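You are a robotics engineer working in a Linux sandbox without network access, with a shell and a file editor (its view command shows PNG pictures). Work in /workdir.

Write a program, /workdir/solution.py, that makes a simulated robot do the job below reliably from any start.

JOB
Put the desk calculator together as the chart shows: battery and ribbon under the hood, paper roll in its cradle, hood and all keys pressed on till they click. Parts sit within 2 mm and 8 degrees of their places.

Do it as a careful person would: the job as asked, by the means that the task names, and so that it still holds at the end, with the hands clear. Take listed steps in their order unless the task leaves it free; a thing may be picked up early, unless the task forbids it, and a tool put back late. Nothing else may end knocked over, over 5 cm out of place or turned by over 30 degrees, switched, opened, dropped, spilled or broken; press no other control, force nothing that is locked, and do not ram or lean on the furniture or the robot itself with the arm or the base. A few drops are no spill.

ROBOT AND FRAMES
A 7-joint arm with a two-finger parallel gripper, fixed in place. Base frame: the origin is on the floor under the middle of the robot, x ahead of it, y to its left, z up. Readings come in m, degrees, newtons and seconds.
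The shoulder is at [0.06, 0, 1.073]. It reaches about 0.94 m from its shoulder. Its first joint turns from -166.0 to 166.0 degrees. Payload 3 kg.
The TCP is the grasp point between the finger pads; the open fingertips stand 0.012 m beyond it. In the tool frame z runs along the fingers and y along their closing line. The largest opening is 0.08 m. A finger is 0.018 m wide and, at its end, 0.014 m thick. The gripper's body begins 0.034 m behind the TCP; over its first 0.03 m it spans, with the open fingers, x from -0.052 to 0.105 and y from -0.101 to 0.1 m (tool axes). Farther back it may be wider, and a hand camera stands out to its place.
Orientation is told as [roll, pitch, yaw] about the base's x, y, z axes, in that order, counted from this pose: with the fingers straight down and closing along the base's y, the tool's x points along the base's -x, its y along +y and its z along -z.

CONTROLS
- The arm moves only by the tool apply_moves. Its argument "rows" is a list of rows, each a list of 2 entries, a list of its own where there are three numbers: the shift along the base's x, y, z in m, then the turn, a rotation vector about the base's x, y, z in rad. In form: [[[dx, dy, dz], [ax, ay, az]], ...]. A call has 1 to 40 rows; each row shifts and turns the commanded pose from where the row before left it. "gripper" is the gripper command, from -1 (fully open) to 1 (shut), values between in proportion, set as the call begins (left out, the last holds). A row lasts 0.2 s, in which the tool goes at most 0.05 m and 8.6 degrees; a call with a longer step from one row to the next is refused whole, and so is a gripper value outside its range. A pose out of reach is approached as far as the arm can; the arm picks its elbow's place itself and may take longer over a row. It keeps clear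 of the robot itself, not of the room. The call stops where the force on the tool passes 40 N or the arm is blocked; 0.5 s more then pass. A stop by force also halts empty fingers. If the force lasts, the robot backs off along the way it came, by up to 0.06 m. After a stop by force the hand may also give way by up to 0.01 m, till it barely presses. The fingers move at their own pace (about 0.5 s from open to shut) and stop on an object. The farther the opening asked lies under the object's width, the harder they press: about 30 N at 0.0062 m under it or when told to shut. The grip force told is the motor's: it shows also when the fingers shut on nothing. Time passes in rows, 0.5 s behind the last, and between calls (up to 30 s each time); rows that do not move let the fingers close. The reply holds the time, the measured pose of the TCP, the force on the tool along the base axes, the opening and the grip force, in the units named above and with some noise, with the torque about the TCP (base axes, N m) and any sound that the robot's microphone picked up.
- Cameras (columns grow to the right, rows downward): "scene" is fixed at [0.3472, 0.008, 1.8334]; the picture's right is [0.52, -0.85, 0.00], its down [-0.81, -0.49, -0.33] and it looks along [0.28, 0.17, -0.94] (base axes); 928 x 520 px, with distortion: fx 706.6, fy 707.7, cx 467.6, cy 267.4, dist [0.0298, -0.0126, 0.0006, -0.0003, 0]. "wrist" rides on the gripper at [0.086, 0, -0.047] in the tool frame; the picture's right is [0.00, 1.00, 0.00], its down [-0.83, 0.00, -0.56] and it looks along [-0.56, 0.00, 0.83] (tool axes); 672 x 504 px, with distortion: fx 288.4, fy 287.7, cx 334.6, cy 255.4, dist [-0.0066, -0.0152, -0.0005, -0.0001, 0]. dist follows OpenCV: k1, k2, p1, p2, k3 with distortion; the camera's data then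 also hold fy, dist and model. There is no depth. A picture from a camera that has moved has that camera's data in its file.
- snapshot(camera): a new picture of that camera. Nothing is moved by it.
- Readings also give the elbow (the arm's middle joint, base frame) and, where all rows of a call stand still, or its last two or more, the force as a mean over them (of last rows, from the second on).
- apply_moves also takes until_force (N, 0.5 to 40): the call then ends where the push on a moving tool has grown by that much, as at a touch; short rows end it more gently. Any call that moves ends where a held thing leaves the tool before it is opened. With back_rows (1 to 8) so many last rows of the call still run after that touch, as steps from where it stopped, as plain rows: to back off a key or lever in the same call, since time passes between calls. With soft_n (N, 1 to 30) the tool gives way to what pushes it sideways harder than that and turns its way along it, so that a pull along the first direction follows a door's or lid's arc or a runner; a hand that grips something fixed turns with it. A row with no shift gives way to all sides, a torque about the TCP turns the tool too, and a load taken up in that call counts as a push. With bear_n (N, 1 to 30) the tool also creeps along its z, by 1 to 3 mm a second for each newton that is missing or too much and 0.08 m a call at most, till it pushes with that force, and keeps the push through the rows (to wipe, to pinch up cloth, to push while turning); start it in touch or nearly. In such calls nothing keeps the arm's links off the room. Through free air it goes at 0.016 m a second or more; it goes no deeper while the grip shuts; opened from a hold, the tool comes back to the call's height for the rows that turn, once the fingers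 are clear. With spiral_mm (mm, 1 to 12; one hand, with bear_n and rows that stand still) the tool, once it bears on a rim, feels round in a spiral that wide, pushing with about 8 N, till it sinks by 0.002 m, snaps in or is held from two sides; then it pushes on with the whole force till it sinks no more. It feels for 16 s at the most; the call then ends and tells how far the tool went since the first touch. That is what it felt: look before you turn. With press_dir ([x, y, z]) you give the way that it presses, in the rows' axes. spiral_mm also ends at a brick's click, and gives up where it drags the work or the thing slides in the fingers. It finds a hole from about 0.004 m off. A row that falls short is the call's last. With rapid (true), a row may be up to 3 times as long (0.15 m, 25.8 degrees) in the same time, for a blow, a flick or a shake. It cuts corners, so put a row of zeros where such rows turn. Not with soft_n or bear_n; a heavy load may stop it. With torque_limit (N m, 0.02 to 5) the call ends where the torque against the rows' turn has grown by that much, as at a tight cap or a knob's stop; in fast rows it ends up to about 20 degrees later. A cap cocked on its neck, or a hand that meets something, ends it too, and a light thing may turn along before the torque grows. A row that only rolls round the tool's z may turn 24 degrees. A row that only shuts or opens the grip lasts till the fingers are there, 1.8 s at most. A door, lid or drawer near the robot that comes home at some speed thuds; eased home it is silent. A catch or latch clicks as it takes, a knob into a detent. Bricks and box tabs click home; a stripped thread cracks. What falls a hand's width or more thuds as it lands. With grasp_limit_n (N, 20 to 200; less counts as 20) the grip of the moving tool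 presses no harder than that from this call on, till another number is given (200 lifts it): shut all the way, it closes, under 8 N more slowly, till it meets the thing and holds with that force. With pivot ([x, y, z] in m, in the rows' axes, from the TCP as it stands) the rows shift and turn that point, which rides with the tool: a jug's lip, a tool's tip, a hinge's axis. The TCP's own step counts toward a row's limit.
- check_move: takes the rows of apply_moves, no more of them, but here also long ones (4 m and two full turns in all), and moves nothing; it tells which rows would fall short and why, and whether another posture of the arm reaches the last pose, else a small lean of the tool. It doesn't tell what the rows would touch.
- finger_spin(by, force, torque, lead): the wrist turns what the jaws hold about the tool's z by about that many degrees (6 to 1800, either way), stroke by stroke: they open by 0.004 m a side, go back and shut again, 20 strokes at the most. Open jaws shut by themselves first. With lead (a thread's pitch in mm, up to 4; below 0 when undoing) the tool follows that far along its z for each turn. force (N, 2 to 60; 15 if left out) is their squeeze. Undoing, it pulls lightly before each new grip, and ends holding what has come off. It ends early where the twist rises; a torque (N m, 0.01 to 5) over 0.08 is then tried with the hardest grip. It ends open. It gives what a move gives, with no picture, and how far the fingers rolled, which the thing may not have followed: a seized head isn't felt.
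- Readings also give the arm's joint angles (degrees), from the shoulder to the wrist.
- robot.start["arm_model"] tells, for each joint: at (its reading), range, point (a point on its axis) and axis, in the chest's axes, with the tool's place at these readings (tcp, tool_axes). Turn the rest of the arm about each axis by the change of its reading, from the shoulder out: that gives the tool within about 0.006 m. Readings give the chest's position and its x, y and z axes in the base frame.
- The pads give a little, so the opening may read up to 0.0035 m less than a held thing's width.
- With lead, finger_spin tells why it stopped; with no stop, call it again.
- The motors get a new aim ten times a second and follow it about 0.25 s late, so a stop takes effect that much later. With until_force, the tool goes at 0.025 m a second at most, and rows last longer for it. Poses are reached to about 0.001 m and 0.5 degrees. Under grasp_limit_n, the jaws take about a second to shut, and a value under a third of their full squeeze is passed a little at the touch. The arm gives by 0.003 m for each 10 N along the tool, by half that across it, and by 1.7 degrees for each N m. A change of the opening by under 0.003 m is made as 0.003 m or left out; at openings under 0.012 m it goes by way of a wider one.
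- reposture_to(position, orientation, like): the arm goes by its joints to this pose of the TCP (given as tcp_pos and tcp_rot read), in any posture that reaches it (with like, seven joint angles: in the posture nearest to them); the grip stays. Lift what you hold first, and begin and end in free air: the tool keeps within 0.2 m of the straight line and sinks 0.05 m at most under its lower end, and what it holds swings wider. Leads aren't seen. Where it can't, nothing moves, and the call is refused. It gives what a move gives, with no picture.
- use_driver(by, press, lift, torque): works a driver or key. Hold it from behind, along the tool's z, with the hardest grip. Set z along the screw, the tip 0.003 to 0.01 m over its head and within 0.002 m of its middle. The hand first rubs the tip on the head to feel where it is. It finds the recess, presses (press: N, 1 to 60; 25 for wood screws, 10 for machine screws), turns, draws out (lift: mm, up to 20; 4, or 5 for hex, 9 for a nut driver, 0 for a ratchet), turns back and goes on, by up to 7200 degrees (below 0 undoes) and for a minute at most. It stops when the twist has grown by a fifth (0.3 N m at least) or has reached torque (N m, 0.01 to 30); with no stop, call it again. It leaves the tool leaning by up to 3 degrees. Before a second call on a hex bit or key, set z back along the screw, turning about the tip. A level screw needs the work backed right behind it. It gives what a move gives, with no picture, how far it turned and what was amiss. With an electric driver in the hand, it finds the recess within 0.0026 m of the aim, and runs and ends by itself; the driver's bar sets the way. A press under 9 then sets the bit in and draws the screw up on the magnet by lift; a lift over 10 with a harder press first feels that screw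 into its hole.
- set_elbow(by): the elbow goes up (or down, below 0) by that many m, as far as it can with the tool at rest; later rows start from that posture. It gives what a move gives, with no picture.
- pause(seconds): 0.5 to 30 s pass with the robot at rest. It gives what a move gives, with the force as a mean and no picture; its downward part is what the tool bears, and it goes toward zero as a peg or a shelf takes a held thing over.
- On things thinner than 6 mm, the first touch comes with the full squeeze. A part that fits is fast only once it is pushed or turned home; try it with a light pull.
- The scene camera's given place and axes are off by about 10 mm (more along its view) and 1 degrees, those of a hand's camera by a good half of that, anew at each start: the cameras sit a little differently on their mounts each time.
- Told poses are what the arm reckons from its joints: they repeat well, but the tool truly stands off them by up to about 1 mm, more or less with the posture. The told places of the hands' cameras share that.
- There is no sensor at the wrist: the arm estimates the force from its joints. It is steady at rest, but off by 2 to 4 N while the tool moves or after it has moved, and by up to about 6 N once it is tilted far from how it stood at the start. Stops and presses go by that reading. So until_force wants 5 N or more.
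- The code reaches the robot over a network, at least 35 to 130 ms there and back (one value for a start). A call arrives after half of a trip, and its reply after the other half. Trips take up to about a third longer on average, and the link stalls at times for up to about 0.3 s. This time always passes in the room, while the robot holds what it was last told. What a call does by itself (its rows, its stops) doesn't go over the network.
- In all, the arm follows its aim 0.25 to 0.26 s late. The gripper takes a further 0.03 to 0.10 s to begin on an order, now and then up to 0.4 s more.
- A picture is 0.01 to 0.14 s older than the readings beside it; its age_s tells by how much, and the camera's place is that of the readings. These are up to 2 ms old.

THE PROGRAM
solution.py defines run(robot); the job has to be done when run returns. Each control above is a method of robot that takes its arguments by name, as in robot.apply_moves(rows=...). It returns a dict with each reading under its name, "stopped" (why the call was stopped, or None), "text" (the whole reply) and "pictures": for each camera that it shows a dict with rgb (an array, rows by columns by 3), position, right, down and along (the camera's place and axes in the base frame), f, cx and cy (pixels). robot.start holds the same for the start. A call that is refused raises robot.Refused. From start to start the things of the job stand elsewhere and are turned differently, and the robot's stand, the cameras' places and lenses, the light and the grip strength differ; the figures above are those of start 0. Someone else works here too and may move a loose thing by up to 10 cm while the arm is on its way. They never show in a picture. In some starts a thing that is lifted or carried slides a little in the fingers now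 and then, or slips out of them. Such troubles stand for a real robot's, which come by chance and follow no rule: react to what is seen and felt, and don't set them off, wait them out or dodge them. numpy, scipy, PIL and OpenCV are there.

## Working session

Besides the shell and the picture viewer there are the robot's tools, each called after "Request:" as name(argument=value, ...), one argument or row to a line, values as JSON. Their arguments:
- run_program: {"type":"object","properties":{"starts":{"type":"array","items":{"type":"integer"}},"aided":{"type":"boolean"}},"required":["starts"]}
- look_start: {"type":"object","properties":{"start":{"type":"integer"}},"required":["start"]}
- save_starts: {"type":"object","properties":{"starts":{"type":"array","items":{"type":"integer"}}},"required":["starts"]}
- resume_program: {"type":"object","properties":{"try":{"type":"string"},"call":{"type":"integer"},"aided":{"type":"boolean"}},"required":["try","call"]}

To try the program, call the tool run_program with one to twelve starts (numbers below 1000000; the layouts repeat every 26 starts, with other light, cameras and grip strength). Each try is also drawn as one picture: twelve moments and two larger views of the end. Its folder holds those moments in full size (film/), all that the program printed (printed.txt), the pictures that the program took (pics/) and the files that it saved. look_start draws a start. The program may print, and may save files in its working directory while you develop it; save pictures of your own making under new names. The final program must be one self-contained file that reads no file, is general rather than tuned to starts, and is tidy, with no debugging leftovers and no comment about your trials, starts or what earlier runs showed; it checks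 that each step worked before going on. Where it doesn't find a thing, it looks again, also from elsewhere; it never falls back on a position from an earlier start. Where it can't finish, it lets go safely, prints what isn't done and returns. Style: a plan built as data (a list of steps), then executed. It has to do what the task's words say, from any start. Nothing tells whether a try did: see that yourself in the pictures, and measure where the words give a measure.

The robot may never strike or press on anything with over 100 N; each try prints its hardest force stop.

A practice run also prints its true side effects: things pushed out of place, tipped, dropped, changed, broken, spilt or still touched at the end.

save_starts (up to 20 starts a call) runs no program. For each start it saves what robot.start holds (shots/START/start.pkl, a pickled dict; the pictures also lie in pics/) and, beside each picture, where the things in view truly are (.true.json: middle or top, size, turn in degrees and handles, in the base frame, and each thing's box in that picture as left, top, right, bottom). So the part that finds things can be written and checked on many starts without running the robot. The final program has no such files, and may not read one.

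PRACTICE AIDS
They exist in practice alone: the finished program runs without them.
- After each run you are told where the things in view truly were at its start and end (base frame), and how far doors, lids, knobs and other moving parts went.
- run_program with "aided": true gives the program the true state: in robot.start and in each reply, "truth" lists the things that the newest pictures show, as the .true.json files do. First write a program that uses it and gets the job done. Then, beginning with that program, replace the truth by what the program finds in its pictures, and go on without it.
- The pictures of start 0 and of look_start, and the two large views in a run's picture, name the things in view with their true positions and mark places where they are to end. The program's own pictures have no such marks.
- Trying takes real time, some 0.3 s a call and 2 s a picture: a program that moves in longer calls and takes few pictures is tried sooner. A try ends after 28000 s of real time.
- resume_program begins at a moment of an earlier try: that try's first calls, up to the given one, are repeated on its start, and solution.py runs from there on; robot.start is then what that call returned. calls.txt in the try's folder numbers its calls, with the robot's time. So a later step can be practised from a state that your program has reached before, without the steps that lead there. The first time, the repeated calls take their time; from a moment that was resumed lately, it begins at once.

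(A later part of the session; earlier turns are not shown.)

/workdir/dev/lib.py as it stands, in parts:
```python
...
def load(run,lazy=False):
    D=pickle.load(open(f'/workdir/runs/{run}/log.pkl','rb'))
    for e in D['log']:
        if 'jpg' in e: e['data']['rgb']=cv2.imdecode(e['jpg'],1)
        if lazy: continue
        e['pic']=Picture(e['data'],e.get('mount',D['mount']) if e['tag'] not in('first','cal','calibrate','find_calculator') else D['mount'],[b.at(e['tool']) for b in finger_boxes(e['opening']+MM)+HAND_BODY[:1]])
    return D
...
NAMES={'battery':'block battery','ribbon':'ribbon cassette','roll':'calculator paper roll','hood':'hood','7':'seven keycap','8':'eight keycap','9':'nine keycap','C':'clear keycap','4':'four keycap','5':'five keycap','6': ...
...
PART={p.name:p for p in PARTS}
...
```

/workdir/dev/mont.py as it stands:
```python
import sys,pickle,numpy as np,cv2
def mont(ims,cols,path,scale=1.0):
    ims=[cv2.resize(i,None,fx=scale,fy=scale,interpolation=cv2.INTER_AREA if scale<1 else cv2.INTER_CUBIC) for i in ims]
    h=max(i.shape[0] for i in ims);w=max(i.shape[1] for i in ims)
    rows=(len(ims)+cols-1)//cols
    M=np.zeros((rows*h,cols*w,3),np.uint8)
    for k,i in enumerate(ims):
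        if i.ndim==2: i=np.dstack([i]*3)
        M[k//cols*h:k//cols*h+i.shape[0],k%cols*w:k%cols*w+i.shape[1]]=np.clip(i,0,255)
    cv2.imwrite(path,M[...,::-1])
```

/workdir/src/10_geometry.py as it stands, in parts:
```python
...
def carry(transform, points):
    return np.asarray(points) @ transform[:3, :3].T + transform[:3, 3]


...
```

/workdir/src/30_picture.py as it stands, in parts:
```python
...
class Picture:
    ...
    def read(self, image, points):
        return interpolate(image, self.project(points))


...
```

```bash
cd /workdir; cat src/70_job.py src/80_plan.py
```

```text
# ---------------------------------------------------------------- the steps

# The hand's turn, height, pitch and shift towards the robot in the views that tell how its camera sits.
CALIBRATION_VIEWS = [(0, 0.15, 0, 0), (-75, 0.14, 0, 0), (-30, 0.11, 0, 0), (0, 0.13, 20, 0.05),
                     (75, 0.14, 0, 0), (150, 0.15, 0, 0), (0, 0.12, -15, 0)]
# Where the hand stands to look over the desk, along and before the foot of the chart.
STATIONS = [(-0.42, -0.08), (-0.42, -0.2), (-0.28, -0.2), (-0.28, -0.08), (-0.1, -0.26),
            (0.1, -0.2), (0.1, -0.08), (0.25, -0.08), (0.25, -0.2), (0.38, -0.2), (0.38, -0.08)]


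def within_reach(point, radius=0.78):
    offset = point[:2] - SHOULDER[:2]
    return np.r_[SHOULDER[:2] + offset * min(1, radius / np.linalg.norm(offset)), point[2]]


class Job:
    """The actions that the plan is made of."""

    def __init__(self, robot):
        self.arm, self.desk = Arm(robot), Desk()
        self.scene = self.in_scene = None
        self.held = self.tool_on_part = self.origin = self.placed = None

    # ---- getting to know the desk

    def spot_calculator(self, picture, near, reach, step, yaws, covers=()):
        image, pattern = blurred(picture.rgb[..., 0], 1.5), calculator_pattern(self.desk.fitted())
        _, frame = search(picture, image, pattern, near, reach, step, yaws, covers)
        score, frame = polish([picture], [image], pattern, frame, covers)
        return frame if score > 0.6 else None

    def find_calculator(self):
        arm = self.arm
        self.scene = arm.overview()
        self.in_scene = self.spot_calculator(self.scene, np.array([0.3, 0.2, NOMINAL_DESK]), 0.7, 0.007, range(0, 360, 8))
        if self.in_scene is None:
            raise Trouble("the calculator is not in the scene camera's view")
        middle = self.in_scene[:3, 3]
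        arm.move(hand_at(carry(pose(*middle, azimuth(middle)), [-0.05, 0, 0.26]), azimuth(middle)))
        picture = arm.look()
        frame = self.spot_calculator(picture, middle, 0.15, 0.005, range(0, 360, 6))
        if frame is None:
            raise Trouble("the calculator is not under the hand")
        self.desk.calculator = fit_calculator([picture], frame)[0]

    def calibrate(self):
        arm, desk, pictures, frames = self.arm, self.desk, [], []
        bearing = azimuth(desk.calculator[:3, 3])
        for turn, height, pitch, back in CALIBRATION_VIEWS:
            above = pose(*carry(desk.calculator, [-0.02, -0.04, height]), bearing + turn)
            arm.move(hand_at(carry(above, [-back, 0, 0]), bearing + turn, pitch), settle=2)
            picture = arm.look()
            frame = self.spot_calculator(picture, desk.calculator[:3, 3], 0.04, 0.003, yaw_of(desk.calculator) + np.array([-2, 0, 2]))
            if frame is None:
                continue
            pictures.append(picture)
            frames.append(fit_calculator([picture], frame, reaches=(16, 8, 4, 2))[0])
            if len(pictures) >= 3:
                arm.mount, desk.calculator, spread = fit_mount(pictures, frames, arm.mount)
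                frames = [fit_calculator([view], desk.calculator)[0] for view in pictures]
        if len(pictures) < 5 or spread > 0.5:
            raise Trouble("the views of the calculator do not agree")
        self.find_chart(pictures)

    def find_chart(self, pictures):
        """Find the chart in the scene picture, then exactly in those of the hand."""
        middle, pattern = self.in_scene[:3, 3], chart_pattern()
        image = blurred(self.scene.rgb[..., 2], 3)
        _, frame = search(self.scene, image, pattern, middle, 0.45, 0.012, azimuth(middle) + np.arange(-180, 1, 6))
        _, frame = polish([self.scene], [image], pattern, frame)
        frame = pose(*(self.desk.calculator[:3, 3] - middle)) @ frame
        score, exact = polish(pictures, [blurred(picture.rgb[..., 2], 4) for picture in pictures], pattern, frame)
        self.desk.chart = exact if score > 0.6 and apart(exact, frame) < 0.04 else frame

    def survey(self, wanted=None):
        """Look over the desk, from other sides too if parts are missing."""
        desk = self.desk
        missing = {wanted} if wanted else set(PARTS)
        for turn, height in ((0, 0.17), (155, 0.14), (80, 0.14)):
            pictures = []
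            for x, y in STATIONS:
                point = within_reach(carry(desk.chart, [x, y - (0.1 if turn else 0), height]))
                self.keep_posture()
                self.travel(hand_at(point, azimuth(point) + turn), FULL_OPENING)
                pictures.append(self.arm.look())
            missing -= set(desk.notice(pictures, wanted))
            if not missing:
                break
        if desk.strewn is None and len(desk.lying) > 3:
            desk.strewn = Delaunay([frame[:2, 3] for frame in desk.lying.values()])
        if desk.strewn is None or wanted in missing:
            raise Trouble("parts could not be found")

    def check_calculator(self, picture):
        """Follow the calculator as the hand sees it from here; gives whether it is still about where it was."""
        desk = self.desk
        covers = self.load() + [part.box.at(frame) for part, frame in desk.lying.items()]
        for reaches in ((4, 2), (18, 9, 4, 2)):
            frame, share, hits = fit_calculator([picture], desk.calculator, desk.fitted(), covers, reaches)
            if share > 0.75:
                desk.calculator = frame if hits > 25 else desk.calculator
                return True
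        return False

    def relocate_calculator(self):
        """Look for the calculator round its last place."""
        desk, middle = self.desk, self.desk.calculator[:3, 3]
        for turn in (0, 155, 80):
            self.travel(hand_at(within_reach(middle + [0, 0, 0.2]), azimuth(middle) + turn))
            picture = self.arm.look()
            if self.check_calculator(picture):
                return
            frame = self.spot_calculator(picture, middle, 0.15, 0.004, range(0, 360, 5), self.load())
            if frame is not None:
                frame, share, _ = fit_calculator([picture], frame, desk.fitted(), self.load(), (16, 8, 4, 2))
                if share > 0.7:
                    desk.calculator = frame
                    return
        raise Trouble("the calculator is no longer where it was")

    def load(self):
        """The box of the held part, if there is one."""
        return [self.held.box.at(self.arm.tool @ inv(self.tool_on_part))] if self.held else []

    # ---- handling

    def travel(self, goal, opening=None):
        arm, part = self.arm, self.held
        points = hand(np.eye(4), max(arm.opening, opening or 0))
        if part:
            points = np.r_[points, carry(inv(self.tool_on_part), part.skin)]
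        stride = 0.025 if part else 0.04
        arm.move(*self.desk.route(arm.aim, goal, points, 0.8 * stride, part), opening=opening, stride=stride, settle=2)

    def rise(self, height):
        self.arm.move(raised(self.arm.aim, height))

    def keep_posture(self):
        """Straighten the arm, well clear of the desk, if it needs that."""
        if self.arm.askew:
            bearing = azimuth(self.desk.calculator[:3, 3])
            self.travel(hand_at(carry(pose(*SHOULDER[:2], self.desk.level, bearing), [0.48, 0, 0.26]), bearing))
            self.arm.straighten()

    def find(self, part):
        """Look for a part round the place where it was last, then all over the desk."""
        desk = self.desk
        last = desk.lying.pop(part, None)
        for turn in (0, 155, 80) if last is not None else ():
            point = within_reach(np.r_[last[:2, 3], desk.level + 0.18])
            self.travel(hand_at(point, azimuth(point) + turn), FULL_OPENING)
            if part in desk.notice([self.arm.look()], part):
                return
        self.survey(part)

    def plan_grip(self, part):
        frame = self.desk.lying[part]
        choice = self.desk.choose_grip(part, frame, True) or self.desk.choose_grip(part, frame, False)
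        if choice is None:
            raise Trouble(f"the hand cannot get at the {part.name}")
        return choice

    def lookout(self, part, tool, opening):
        """A pose over the tool's from which the camera looks nearly straight down on what it is to grip."""
        overhang = carry(inv(tool) @ self.desk.lying[part], part.hull)[:, 0].max()
        for ahead in np.array([1.0, 0.5]) * min(0.06, 0.08 - overhang):
            above = pose(*-ahead * unit(tool[:2, 0]), 0.1) @ tool
            if reachable(above) and self.desk.clearance(hand(above, opening)) > 0.02 and tilt_of(tool @ FINGERS_DOWN) < 25:
                return above
        return raised(tool, 0.1)

    def approach(self, part):
        """Bring the open hand over the part, looking at it from high and from low; gives the grip."""
        arm, desk = self.arm, self.desk
        for _ in range(6):
            self.keep_posture()
            if part not in desk.lying:
                self.find(part)
            grip, opening = self.plan_grip(part)
            planned = desk.lying[part]
            self.travel(self.lookout(part, planned @ grip.tool, opening), opening)
            high = arm.look()
            if part not in desk.notice([high], part):
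                self.find(part)
                desk.setbacks[part, grip.side] += apart(desk.lying[part], planned) < 5 * MM
            elif desk.settle(part, planned, 5 * MM):
                planned = desk.lying[part]
                self.travel(raised(planned @ grip.tool, part.depths[1] + 0.025))
                low = arm.look()
                found = examine([high, low], part, planned, desk.things(part))
                alone = examine([low], part, found.frame, desk.things(part))
                if found.score > GOOD_SCORE and found.part not in desk.seated and apart(alone.frame, found.frame) < 2 * MM:
                    desk.record(found.part, found.frame)
                    if found.part is part and desk.settle(part, planned, 3 * MM):
                        return grip
                else:
                    desk.setbacks[part, grip.side] += 1
        raise Trouble(f"the {part.name} could not be made out")

    def pick(self, part):
        arm, desk = self.arm, self.desk
        grip = self.approach(part)
        frame = pose(*desk.lying[part][:3, 3], yaw_of(desk.lying[part]))
        goal = frame @ grip.tool
        arm.move(raised(goal, part.depths[1] + 0.012), settle=0)
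        if arm.feel(goal, stride=4 * MM) > 2 * MM:
            desk.setbacks[part, grip.side] += 1
            raise Trouble(f"the fingers met something beside the {part.name}")
        arm.set_opening(0)
        if not part.size[:2].min() - 4 * MM < arm.opening < grip.width(part) + 4 * MM:
            arm.set_opening(grip.width(part) + 8 * MM)
            raise Trouble(f"the fingers missed the {part.name}")
        offset = (inv(arm.tool) @ goal)[:3, 3] * [1, 0, 1]
        self.held, self.tool_on_part, self.origin = part, grip.tool @ pose(*-offset), desk.lying.pop(part)
        return grip

    def set_down(self):
        """Put the held part on a free spot of the desk."""
        arm, desk, part = self.arm, self.desk, self.held
        opening = min(arm.opening + 10 * MM, FULL_OPENING)
        place = desk.free_place(part, self.origin, self.tool_on_part, opening)
        goal = place @ self.tool_on_part
        self.travel(raised(goal, 0.012))
        arm.feel(raised(goal, -0.5 * MM), force=6, stride=2 * MM)
        self.let_go(opening)
        desk.record(part, place)
        self.rise(0.04)

    def let_go(self, opening):
        self.arm.set_opening(opening)
        self.held = None

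    def check_hold(self, picture):
        """Make sure that the held part has not slid, and note where the camera sees it between the fingers."""
        part, tool = self.held, self.arm.tool
        expected, axes = tool @ inv(self.tool_on_part), np.abs(self.tool_on_part[:3, :3])
        leeway = np.r_[axes @ [1 * MM, 1 * MM, 3 * MM], axes @ [0.01, 0.1, 0.01]]
        frame, share = fit_part([picture], part, expected, leeway=leeway, reaches=(10, 5, 2))
        if share > 0.6:
            moved = carry(frame, part.hull) - carry(expected, part.hull)
            if np.linalg.norm(np.cross(moved, unit(carry(expected, part.hull) - picture.eye)), axis=1).mean() > part.play:
                raise Trouble(f"the {part.name} slid in the fingers")
            self.tool_on_part = self.tool_on_part @ pose(y=-np.clip(moved.mean(0) @ tool[:3, 1], -1 * MM, 1 * MM))

    def height_over_seat(self):
        return (self.arm.tool @ inv(self.tool_on_part))[2, 3] - self.desk.seat(self.held)[2, 3]

    def insert(self, part):
        """Carry the part over its seat, let the seat guide it in, and let go."""
        arm, desk = self.arm, self.desk
        width = arm.opening + 1 * MM
        release = inv(desk.calculator) @ desk.release_pose(part, self.tool_on_part, width) @ inv(self.tool_on_part)
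        lift = part.entry + part.seat[2, 3] - release[2, 3]
        self.travel(raised(desk.calculator @ release @ self.tool_on_part, lift + 0.015))
        picture = arm.look()
        self.check_hold(picture)
        if not self.check_calculator(picture):
            self.relocate_calculator()
            self.travel(raised(desk.calculator @ release @ self.tool_on_part, lift + 0.015))
        goal = desk.calculator @ release @ self.tool_on_part
        arm.move(raised(goal, lift + 4 * MM), settle=0)
        if arm.feel(goal, force=8, stride=1.5 * MM) > 0.8 * MM and self.height_over_seat() > 3 * MM:
            arm.feel_round()
            arm.follow([raised(arm.aim, max(goal[2, 3] - arm.aim[2, 3], 0))] * 2)
        self.require_hold()
        if self.height_over_seat() > part.let_go + 0.3 * MM:
            raise Trouble(f"the {part.name} does not go in")
        self.let_go(width + 6 * MM)
        self.placed = part

    def require_hold(self):
        if self.arm.opening < self.held.size.min() - 4 * MM:
            raise Trouble(f"the {self.held.name} slipped out of the fingers")

    def press(self, part):
        """Push on the part with the shut fingers, till it clicks if it is one that does."""
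        arm = self.arm
        home = hand_at(raised(self.desk.seat(part), part.height + FINGERTIP)[:3, 3], heading(arm.aim))
        arm.move(raised(arm.aim, max(part.depths) + 7 * MM), raised(home, part.let_go + 4 * MM), settle=0)
        arm.set_opening(0)
        arm.feel(raised(home, -2 * MM), force=6, stride=2 * MM)
        at_touch = arm.force
        for _ in range(8):
            if arm.clicked or arm.force[2] > part.firmness - 3:
                break
            arm.bear_down(np.clip((part.firmness - arm.force[2]) / 3, 1, 3) * MM, (arm.force - at_touch)[:2])
        if arm.tool[2, 3] - home[2, 3] > 2 * MM or part.clicks and not arm.clicked:
            raise Trouble(f"the {part.name} did not go home")

    def sits_right(self, part, pictures):
        """Whether the pictures show the part in its place, the right way round."""
        seat = self.desk.seat(part)
        covers = [other.box.at(self.desk.seat(other)) for other in self.desk.seated if other is not part]
        frame, share = fit_part(pictures, part, seat, covers, ON_SEAT)
        seen = print_match(pictures, part, frame, covers) > 0.5 if part.printed else share > 0.3
        return seen and apart(frame, seat) < 2 * MM and abs(yaw_of(inv(seat) @ frame)) < 8

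    def inspect(self, part):
        arm = self.arm
        arm.move(raised(arm.aim, 0.055), settle=2)
        picture = arm.look()
        self.check_calculator(picture)
        return self.sits_right(part, [picture])

    def install(self, part):
        if self.placed is not part:
            for _ in range(3):
                grip = self.pick(part)
                if grip.true and self.desk.release_pose(part, self.tool_on_part, self.arm.opening + 1 * MM) is not None:
                    break
                self.set_down()
            else:
                raise Trouble(f"no grip was found from which the {part.name} can be seated")
            self.arm.clicked = False
            self.insert(part)
        if part.firmness:
            self.press(part)
        self.desk.seated.append(part)
        self.placed = None
        self.inspect(part)

    def review(self):
        """Look the calculator over from two sides."""
        arm, desk, pictures = self.arm, self.desk, []
        for turn, back in ((0, 0.05), (150, -0.05)):
            middle = carry(desk.calculator, [-0.01, -0.01, 0.17])
            self.travel(hand_at(carry(pose(*middle, azimuth(middle)), [back, 0, 0]), azimuth(middle) + turn), FULL_OPENING)
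            pictures.append(arm.look())
        wrong = [part for part in desk.seated if not isinstance(part, (Battery, Ribbon)) and not self.sits_right(part, pictures)]
        print("review", [part.name for part in wrong])

    def recover(self):
        """Get clear after trouble, with nothing in the hand."""
        arm, desk = self.arm, self.desk
        if self.held and arm.opening < 5 * MM:
            desk.lying[self.held] = pose(*arm.tool[:2, 3], desk.level, yaw_of(self.origin))
            lost, self.held = self.held, None
            self.find(lost)
        else:
            self.rise(0.03)
            if self.held:
                self.set_down()
            self.keep_posture()

    def withdraw(self):
        self.arm.move(raised(self.arm.aim, max(0, NOMINAL_DESK + 0.2 - self.arm.aim[2, 3])), opening=FULL_OPENING)


# ---------------------------------------------------------------- the plan

ATTEMPTS, ROUNDS = 4, 2


@dataclass(frozen=True)
class Step:
    """A line of the plan; nothing after a vital step is begun till that has worked."""
    task: str
    action: object
    arguments: tuple = ()
    vital: bool = True


PLAN = [
    Step("find the calculator", Job.find_calculator),
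    Step("measure how the hand's camera sits", Job.calibrate),
    Step("find the parts", Job.survey),
    *[Step(f"fit the {part.name}", Job.install, (part,), vital=not isinstance(part, Key)) for part in PARTS],
    Step("look the calculator over", Job.review),
]


def succeeds(task, action, *arguments):
    try:
        action(*arguments)
    except Trouble as trouble:
        print(f"{task}: {trouble}")
        return False
    return True


def carry_out(step, job):
    for _ in range(ATTEMPTS):
        if succeeds(step.task, step.action, job, *step.arguments):
            return True
        succeeds("get clear", job.recover)
    return False


def run(robot):
    job, waiting = Job(robot), list(PLAN)
    for _ in range(ROUNDS):
        for step in list(waiting):
            if carry_out(step, job):
                waiting.remove(step)
            elif step.vital:
                break
    succeeds("withdraw", job.withdraw)
    print("Not done: " + "; ".join(step.task for step in waiting) if waiting else "The calculator is put together.")
```

```bash
cd /workdir; cat dev/o1.py; echo; cat dev/lib.py; echo; cat dev/d2.py; echo; cat dev/exp4.py; ls runs | tail -30; ls runs/016* | head -30
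```

```text
exec(open('dev/lib.py').read())
D=load('017_start15',True); C=D['calc']
def draw(im,P,box,col,k):
    c=box.at(C).corners(); uv=(P.project(c)*k+(k-1)/2)
    for i in range(8):
        for j in range(i):
            if bin(i^j).count('1')==1: cv2.line(im,tuple((uv[i]*16).astype(int)),tuple((uv[j]*16).astype(int)),col,1,cv2.LINE_AA,4)
BOX=eval(sys.argv[1]); ims=[]
for i in eval(sys.argv[2]):
    e=D['log'][i]; P=pic(e,D['mount']); k=3; im=cv2.resize(e['data']['rgb'],None,fx=k,fy=k,interpolation=cv2.INTER_CUBIC)
    for b in BOX: draw(im,P,b,(0,255,0),k)
    u,v=P.project(carry(C,np.array(eval(sys.argv[3]))*MM))*k
    ims.append(cv2.getRectSubPix(im,(900,640),(float(u),float(v))))
mont(ims,2,'/tmp/a.png',1)

import glob,sys,pickle,json,time
sys.path.insert(0,'/workdir/dev')
for _f in sorted(glob.glob('/workdir/src/*.py')): exec(compile(open(_f).read(),_f,'exec'))
from mont import mont
def truth(i):
    T={}
    for c in ('scene','wrist'):
        for t in json.load(open(f'/workdir/shots/{i%26}/pics/000_{c}.true.json'))['things']: T[t['name']]=t
    return T
def tpose(t): return pose(*t['centre'][:2],t['foot_top_z'][0],t['yaw'])
def load(run,lazy=False):
    D=pickle.load(open(f'/workdir/runs/{run}/log.pkl','rb'))
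    for e in D['log']:
        if 'jpg' in e: e['data']['rgb']=cv2.imdecode(e['jpg'],1)
        if lazy: continue
        e['pic']=Picture(e['data'],e.get('mount',D['mount']) if e['tag'] not in('first','cal','calibrate','find_calculator') else D['mount'],[b.at(e['tool']) for b in finger_boxes(e['opening']+MM)+HAND_BODY[:1]])
    return D
def rect(P,F,xr,yr,z,res,image=None):
    xs=np.arange(xr[0],xr[1]+1e-9,res); ys=np.arange(yr[1],yr[0]-1e-9,-res)
    X=carry(F,np.stack(np.broadcast_arrays(xs[None,:],ys[:,None],z),-1)*MM)
    uv=P.project(X).astype(np.float32)
    return cv2.remap(P.rgb if image is None else image,uv[...,0],uv[...,1],cv2.INTER_CUBIC)
NAMES={'battery':'block battery','ribbon':'ribbon cassette','roll':'calculator paper roll','hood':'hood','7':'seven keycap','8':'eight keycap','9':'nine keycap','C':'clear keycap','4':'four keycap','5':'five keycap','6':'six keycap','ST':'subtotal keycap','1':'one keycap','2':'two keycap','3':'three keycap','ADD':'add keycap','0':'zero keycap','00':'double'}
def err(F,t,part):
    G=tpose(t)
    if part.name=='battery': G=G@pose(0,-0.00175)
    d=inv(G)@F
    return '(%.1f %.1f %.1f %.0f)'%(*d[:3,3]*1e3,yaw_of(d)) if np.linalg.norm(d[:3,3])<0.01 else 'far'
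PART={p.name:p for p in PARTS}

def pic(e,mount=None): return Picture(e['data'],e['mount'] if mount is None else mount,[b.at(e['tool']) for b in finger_boxes(e['opening']+MM)+HAND_BODY[:1]])
def fp(F,ref=None):
    if F is None: return 'None'
    if ref is not None: F=inv(ref)@F
    r=Rotation.from_matrix(F[:3,:3]).as_euler('xyz',degrees=True)
    return '[%.2f %.2f %.2f | %.1f %.1f %.1f]'%(*F[:3,3]*1e3,*r)

exec(open('dev/lib.py').read())
S=pickle.load(open('dev/strays.pkl','rb')); ims=[]
def drawbox(im,P,box,col,k):
    c=box.corners(); uv=(P.project(c)*k+(k-1)/2)
    for i in range(8):
        for j in range(i):
            if bin(i^j).count('1')==1: cv2.line(im,tuple((uv[i]*16).astype(int)),tuple((uv[j]*16).astype(int)),col,1,cv2.LINE_AA,4)
for k in eval(sys.argv[1]):
    s=S[k]; part=PART[s['name']]; d=Desk(); e=s['log'][0]
    d.calculator,d.chart=s['calc'],s['chart']; d.seated=[PART[n] for n in e['seated']]; d.lying={PART[n]:f for n,f in e['lying'].items() if n!=part.name}
    for e in s['log']: e['data']['rgb']=cv2.imdecode(e['jpg'],1)
    P=[pic(e) for e in s['log']]; t0=time.time()
    R,G=d.hunt(P,part,s['log'][0]['tool'][:3,3],0.17); t1=time.time()
    T={t['name']:t for e in s['log'] for t in e['truth']}
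    out=[]
    order=sorted(range(len(R)),key=lambda i:-R[i].score)
    for i in order[:int(sys.argv[2])]:
        r=R[i]; c=(r.frame@part.middle)[:3,3]
        n,t=min(T.items(),key=lambda kv:np.linalg.norm(kv[1]['centre']-c)); dd=np.linalg.norm(t['centre']-c)*1e3
        out.append('%s%.2f(#%d %.2f %s)'%('*' if n.startswith(NAMES[part.name]) and dd<6 else '',r.score,i,G[i].score,'%s d%.0f t%.0f/%d'%(n[:4],dd,tilt_of(r.frame),t['tilt']) if dd<6 else 'at %d,%d,%d'%tuple(carry(inv(d.calculator),c)*1e3)))
    print(k,part.name,'%.0fs'%(t1-t0),*out,flush=True)


# drop experiment
def run(robot):
    job=Job(robot); arm,desk=job.arm,job.desk; JOB[0]=job
    try:
        job.find_calculator(); job.calibrate(); job.survey()
        rng=np.random.default_rng(int(abs(robot.start['tcp_pos'][0])*1e4+desk.calculator[0,3]*1e4))
        n=int(rng.choice([0,3,7,10]))
        print('seated keys',n)
        todo=list(PARTS[2:4])+list(PARTS[4:4+n])
        for part in todo:
            carry_out(Step(part.name,Job.install,(part,)),job)
        rest=list(PARTS[4+n:]); rng.shuffle(rest)
        spots=[]
        for part in rest[:7]+list(PARTS[:2]):
            try:
                job.pick(part)
                for _ in range(200):
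                    xy=rng.uniform((-100,-100),(35,35)) if isinstance(part,Key) else rng.uniform((-90,-90),(90,90))
                    if all(np.linalg.norm(xy-s)>55 for s in spots): break
                else: xy=rng.uniform((-100,-100),(100,100))
                spots.append(xy)
                p=carry(desk.calculator,[*xy*MM,0.0]); a=rng.uniform(0,360)
                goal=hand_at(p+[0,0,0.021+0.066+rng.uniform(0,0.012)+(0.02 if xy[1]>25 or xy[0]>25 else 0)],azimuth(p)+rng.uniform(-60,120),rng.uniform(-12,12))
                d=carry(pose(yaw=a),[0.04,0,0])
                job.travel(pose(*-d+[0,0,0.01])@goal)
                arm.follow(arm.path([pose(*d)@goal],0.02),opening=arm.opening+0.02)
                job.held=None
                arm.aim=arm.tool
                STACK.append('drop:'+part.name)
                arm.move(raised(arm.aim,0.04))
                for turn in (0,-80,80,160):
                    q=hand_at(p+[0,0,0.15],azimuth(p)+turn)
                    arm.move(q,opening=FULL_OPENING,settle=2); arm.look()
                STACK.pop()
            except Trouble as t:
                print(part.name,t); succeeds('clear',job.recover) if job.held is None or arm.opening>0.005 else setattr(job,'held',None)
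    except Exception: print(traceback.format_exc()[-900:])
    pickle.dump(dict(log=LOG,mount=arm.mount,calc=desk.calculator,chart=desk.chart),open('log.pkl','wb'))
007_start13
007_start9
008_start9
009_start9
010_start0
010_start13
011_start0
012_start13
013_start0
013_start1
013_start13
013_start2
014_start13
015_start13
016_start1
016_start10
016_start11
016_start12
016_start14
016_start2
016_start3
016_start4
016_start5
016_start6
016_start7
016_start8
017_start15
017_start16
017_start17
017_start18
runs/016_start1:
calls.txt
dev.txt
film
film.png
log.pkl
pics
printed.txt
solution.py

runs/016_start10:
calls.txt
dev.txt
film
film.png
log.pkl
pics
printed.txt
solution.py

runs/016_start11:
calls.txt
dev.txt
film
film.png
log.pkl
pics
printed.txt
solution.py
```

```bash
cd /workdir; cat > dev/x1.py <<'E'
exec(open('dev/lib.py').read())
import os
for run in sys.argv[1:]:
  for d in sorted(glob.glob(f'runs/{run}_*')):
    D=pickle.load(open(d+'/log.pkl','rb')); L=D['log']
    # per picture with truth of seated things: offset from the calculator frame then believed
    acc={}
    for e in L:
        if not e['truth'] or e['calc'] is None or not e['tag'].endswith(tuple('inspect:'+n for n in PART)) and 'review' not in e['tag']: continue
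        for n in e['seated']:
            for t in e['truth']:
                if t['name'].startswith(NAMES[n]):
                    o=carry(inv(e['calc']@PART[n].seat),t['centre'])*1e3
                    acc.setdefault('key' if isinstance(PART[n],Key) else n,[]).append(o[:2])
        for t in e['truth']:
            if 'calculator' in t['name'] and 'roll' not in t['name'] and 'chart' not in t['name']: acc.setdefault('calc',[]).append(carry(inv(e['calc']),t['centre'])[:2]*1e3)
    print(d[5:],' '.join('%s(%.1f %.1f)'%(k,*np.mean(v,0)) for k,v in sorted(acc.items())))
E
python3 dev/x1.py 016; python3 - <<'E'
import json
d=json.load(open('/workdir/shots/0/pics/000_scene.true.json'))
for t in d['things'][:16]:
    if 'calculator' in t['name'] or 'roll' in t['name']: print(t)
print([k for k in d if k!='things'])
E
```

```text
016_start1 battery(-0.6 0.5) calc(-1.4 -0.8) key(-0.0 -0.9) ribbon(-0.5 -2.0) roll(0.1 -1.0)
016_start10 battery(0.8 1.2) calc(0.6 0.8) key(1.5 0.6) ribbon(1.1 0.5) roll(2.7 0.7)
016_start11 battery(-0.1 1.9) calc(-1.6 0.6) key(-0.5 0.3) ribbon(0.4 0.2) roll(-0.3 0.4)
016_start12 battery(0.5 1.8) calc(-0.8 0.3)
016_start14 battery(-0.1 1.4) calc(-1.5 -0.2) key(-0.3 -0.3) ribbon(0.5 -0.4) roll(0.7 -0.4)
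016_start2 battery(-0.5 1.1) calc(-1.1 -0.6) key(-0.3 -0.3) ribbon(-0.4 -0.1) roll(-0.4 -0.3)
016_start3 battery(1.0 2.5) calc(-0.8 0.5) key(0.5 0.3) ribbon(0.4 0.4) roll(0.4 0.6)
016_start4 battery(0.2 1.1) calc(0.0 1.0) key(1.2 1.0) ribbon(1.4 0.4) roll(1.2 0.5)
016_start5 battery(0.2 2.5) calc(-0.1 0.7) key(0.8 0.5) ribbon(0.2 -0.2) roll(1.4 0.3)
016_start6 battery(-0.5 1.8) calc(-1.0 0.9) key(-0.2 0.6) ribbon(0.4 -0.4) roll(1.4 0.5)
016_start7 battery(1.1 0.4) calc(-0.2 -1.4) key(0.7 -1.0) ribbon(-0.2 -1.3) roll(-0.0 -1.1)
016_start8 battery(0.8 -0.3) calc(-0.6 -0.6) ribbon(0.3 -1.1)
{'name': 'desk calculator', 'centre': [0.615, 0.247, 0.813], 'size': [0.21, 0.205, 0.066], 'yaw': -45.0, 'tilt': 0, 'foot_top_z': [0.78, 0.846], 'box': [344, 202, 506, 359]}
{'name': 'calculator paper roll', 'centre': [0.365, 0.435, 0.802], 'size': [0.057, 0.045, 0.045], 'yaw': -60.0, 'tilt': 0, 'foot_top_z': [0.78, 0.825], 'box': [197, 332, 247, 365]}
['time_s']
```

```bash
cd /workdir; for s in 10 6 14; do awk '/ insert:roll/{f=1} f{print} /install:1|install:7|install:ADD|install:0/{if(f)exit}' runs/016_start$s/dev.txt | cut -c1-210 | head -24; echo; done
```

```text
  insert:roll real 199
   #116 t185 n25   [64.42 66.01 112.49 | -0.2 -0.3 90.2] e(-0.6 -0.3 -0.2) w56.6 F(-0 -0 -1) q(46 -5 -5)  
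   #117 look 37
     -> fit_calculator ('[-0.25 0.00 0.00 | 0.0 0.0 0.0]', 0.98, 41)
     -> fit_part ('[-0.58 0.35 0.70 | 3.1 0.0 0.2]', 0.95, 0.25)
   #118 t186 n1   [65.37 66.44 102.29 | -0.2 -0.3 90.2] e(-0.2 0.1 0.6) w56.6 F(-1 -1 -0) q(46 -5 -5)  
   #119 t189 n16  uf [65.52 66.61 81.59 | -0.0 -0.1 89.8] e(-0.0 0.3 0.9) w56.6 F(0 -1 0) q(46 -4 -5)  
   #120 t196 n3  spiral [66.79 65.19 82.39 | 0.3 -0.7 90.2] e(1.2 -1.2 1.7) w56.6 F(0 -1 4) q(46 -4 -5)  stopped in row 3: it sank and bears again, or is held from two sides; the commanded pose is now the measu
   #121 t197 n2   [66.93 65.19 82.39 | 0.3 -0.7 90.2] e(0.1 -0.0 0.0) w56.6 F(0 3 -1) q(46 -4 -5)  
   #122 t198 n1 op64  [66.93 65.19 82.39 | 0.3 -0.7 90.2] e(0.1 -0.0 0.0) w63.6 F(-0 3 -1) q(46 -4 -5)  
  inspect:roll real 224
   #123 t200 n4   [66.71 65.05 137.29 | 0.3 -0.7 90.2] e(-0.1 -0.1 -0.1) w63.6 F(-1 0 -1) q(45 -4 -5)  
   #124 look 38
     -> fit_calculator ('[0.27 0.16 -0.18 | 0.0 -0.0 0.1]', 1.0, 53)
     -> fit_part ('[1.24 0.49 0.45 | 0.8 -0.1 -0.0]', 0.94, -0.02)
     -> sits_right ('roll', True)
 install:7 real 225

  insert:roll real 232
   #113 t189 n21   [65.30 66.08 112.41 | -0.1 0.1 90.2] e(0.3 0.3 -0.0) w56.6 F(0 -2 0) q(33 14 5)  
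   #114 look 37
     -> fit_calculator ('[-0.04 0.23 0.00 | 0.0 0.0 0.0]', 1.0, 37)
     -> fit_part ('[0.27 0.18 1.02 | 1.8 0.3 -0.0]', 1.0, 0.28)
   #115 t190 n1   [64.69 66.23 101.10 | -0.1 0.1 90.2] e(0.1 0.4 -0.3) w56.6 F(-0 -2 -1) q(33 14 6)  
   #116 t193 n15  uf [64.98 66.22 81.51 | -0.2 0.0 90.1] e(0.4 0.4 1.1) w56.6 F(-3 -2 2) q(34 13 7)  
   #117 t197 n3  spiral [66.46 64.88 81.61 | 0.1 -0.6 90.4] e(1.9 -1.0 1.2) w56.6 F(-3 -3 4) q(33 13 6)  stopped in row 3: it sank and bears again, or is held from two sides; the commanded pose is now the measu
   #118 t198 n2   [66.53 64.81 81.61 | 0.1 -0.6 90.4] e(0.1 -0.1 0.0) w56.6 F(-1 -3 -0) q(33 13 6)  
   #119 t199 n1 op64  [66.53 64.81 81.61 | 0.1 -0.6 90.4] e(0.1 -0.1 0.0) w63.6 F(-1 -4 -0) q(33 13 6)  
  inspect:roll real 252
   #120 t200 n4   [66.22 64.54 137.01 | 0.1 -0.6 90.4] e(-0.2 -0.4 0.4) w63.6 F(-1 -2 1) q(32 15 4)  
   #121 look 38
     -> fit_calculator ('[0.48 -0.51 0.71 | 0.0 0.0 -0.0]', 1.0, 44)
     -> fit_part ('[1.25 0.59 0.24 | 0.6 -0.4 0.2]', 0.96, -0.05)
     -> sits_right ('roll', True)
 install:7 real 255

  insert:roll real 220
   #108 t180 n21   [65.30 66.16 112.65 | 0.1 -0.1 90.3] e(0.3 0.1 0.1) w56.6 F(1 -1 -1) q(54 -8 -2)  
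   #109 look 33
     -> fit_calculator ('[-0.25 0.12 0.00 | 0.0 0.0 -0.0]', 1.0, 42)
     -> fit_part ('[0.23 0.37 0.53 | -0.3 0.0 0.1]', 0.95, 0.23)
   #110 t181 n1   [64.69 65.76 101.24 | 0.1 -0.1 89.8] e(-0.1 -0.2 -0.3) w56.6 F(0 -1 -0) q(56 -10 -3)  
   #111 t185 n15  uf [64.55 65.74 81.74 | -0.0 -0.1 89.8] e(-0.2 -0.2 1.2) w56.6 F(2 -2 3) q(55 -9 -3)  
   #112 t189 n3  spiral [65.33 64.40 81.95 | -0.0 -0.7 89.8] e(0.6 -1.6 1.4) w56.6 F(1 -2 6) q(55 -9 -3)  stopped in row 3: it sank and bears again, or is held from two sides; the commanded pose is now the meas
   #113 t190 n2   [65.40 64.47 81.85 | -0.0 -0.7 89.8] e(0.1 0.1 -0.1) w56.6 F(2 -0 0) q(55 -9 -3)  
   #114 t191 n1 op64  [65.47 64.40 81.75 | -0.0 -0.7 89.8] e(0.1 -0.0 -0.2) w63.4 F(2 -1 -0) q(55 -9 -3)  
  inspect:roll real 243
   #115 t192 n4   [65.30 64.16 136.75 | -0.0 -0.7 89.8] e(-0.0 -0.3 -0.2) w63.4 F(2 -2 -1) q(55 -9 -2)  
   #116 look 34
     -> fit_calculator ('[0.37 -0.48 -0.13 | -0.0 -0.0 0.0]', 1.0, 51)
     -> fit_part ('[0.79 0.43 0.45 | 0.7 -0.3 -0.2]', 0.98, 0.03)
     -> sits_right ('roll', True)
 install:7 real 245
```

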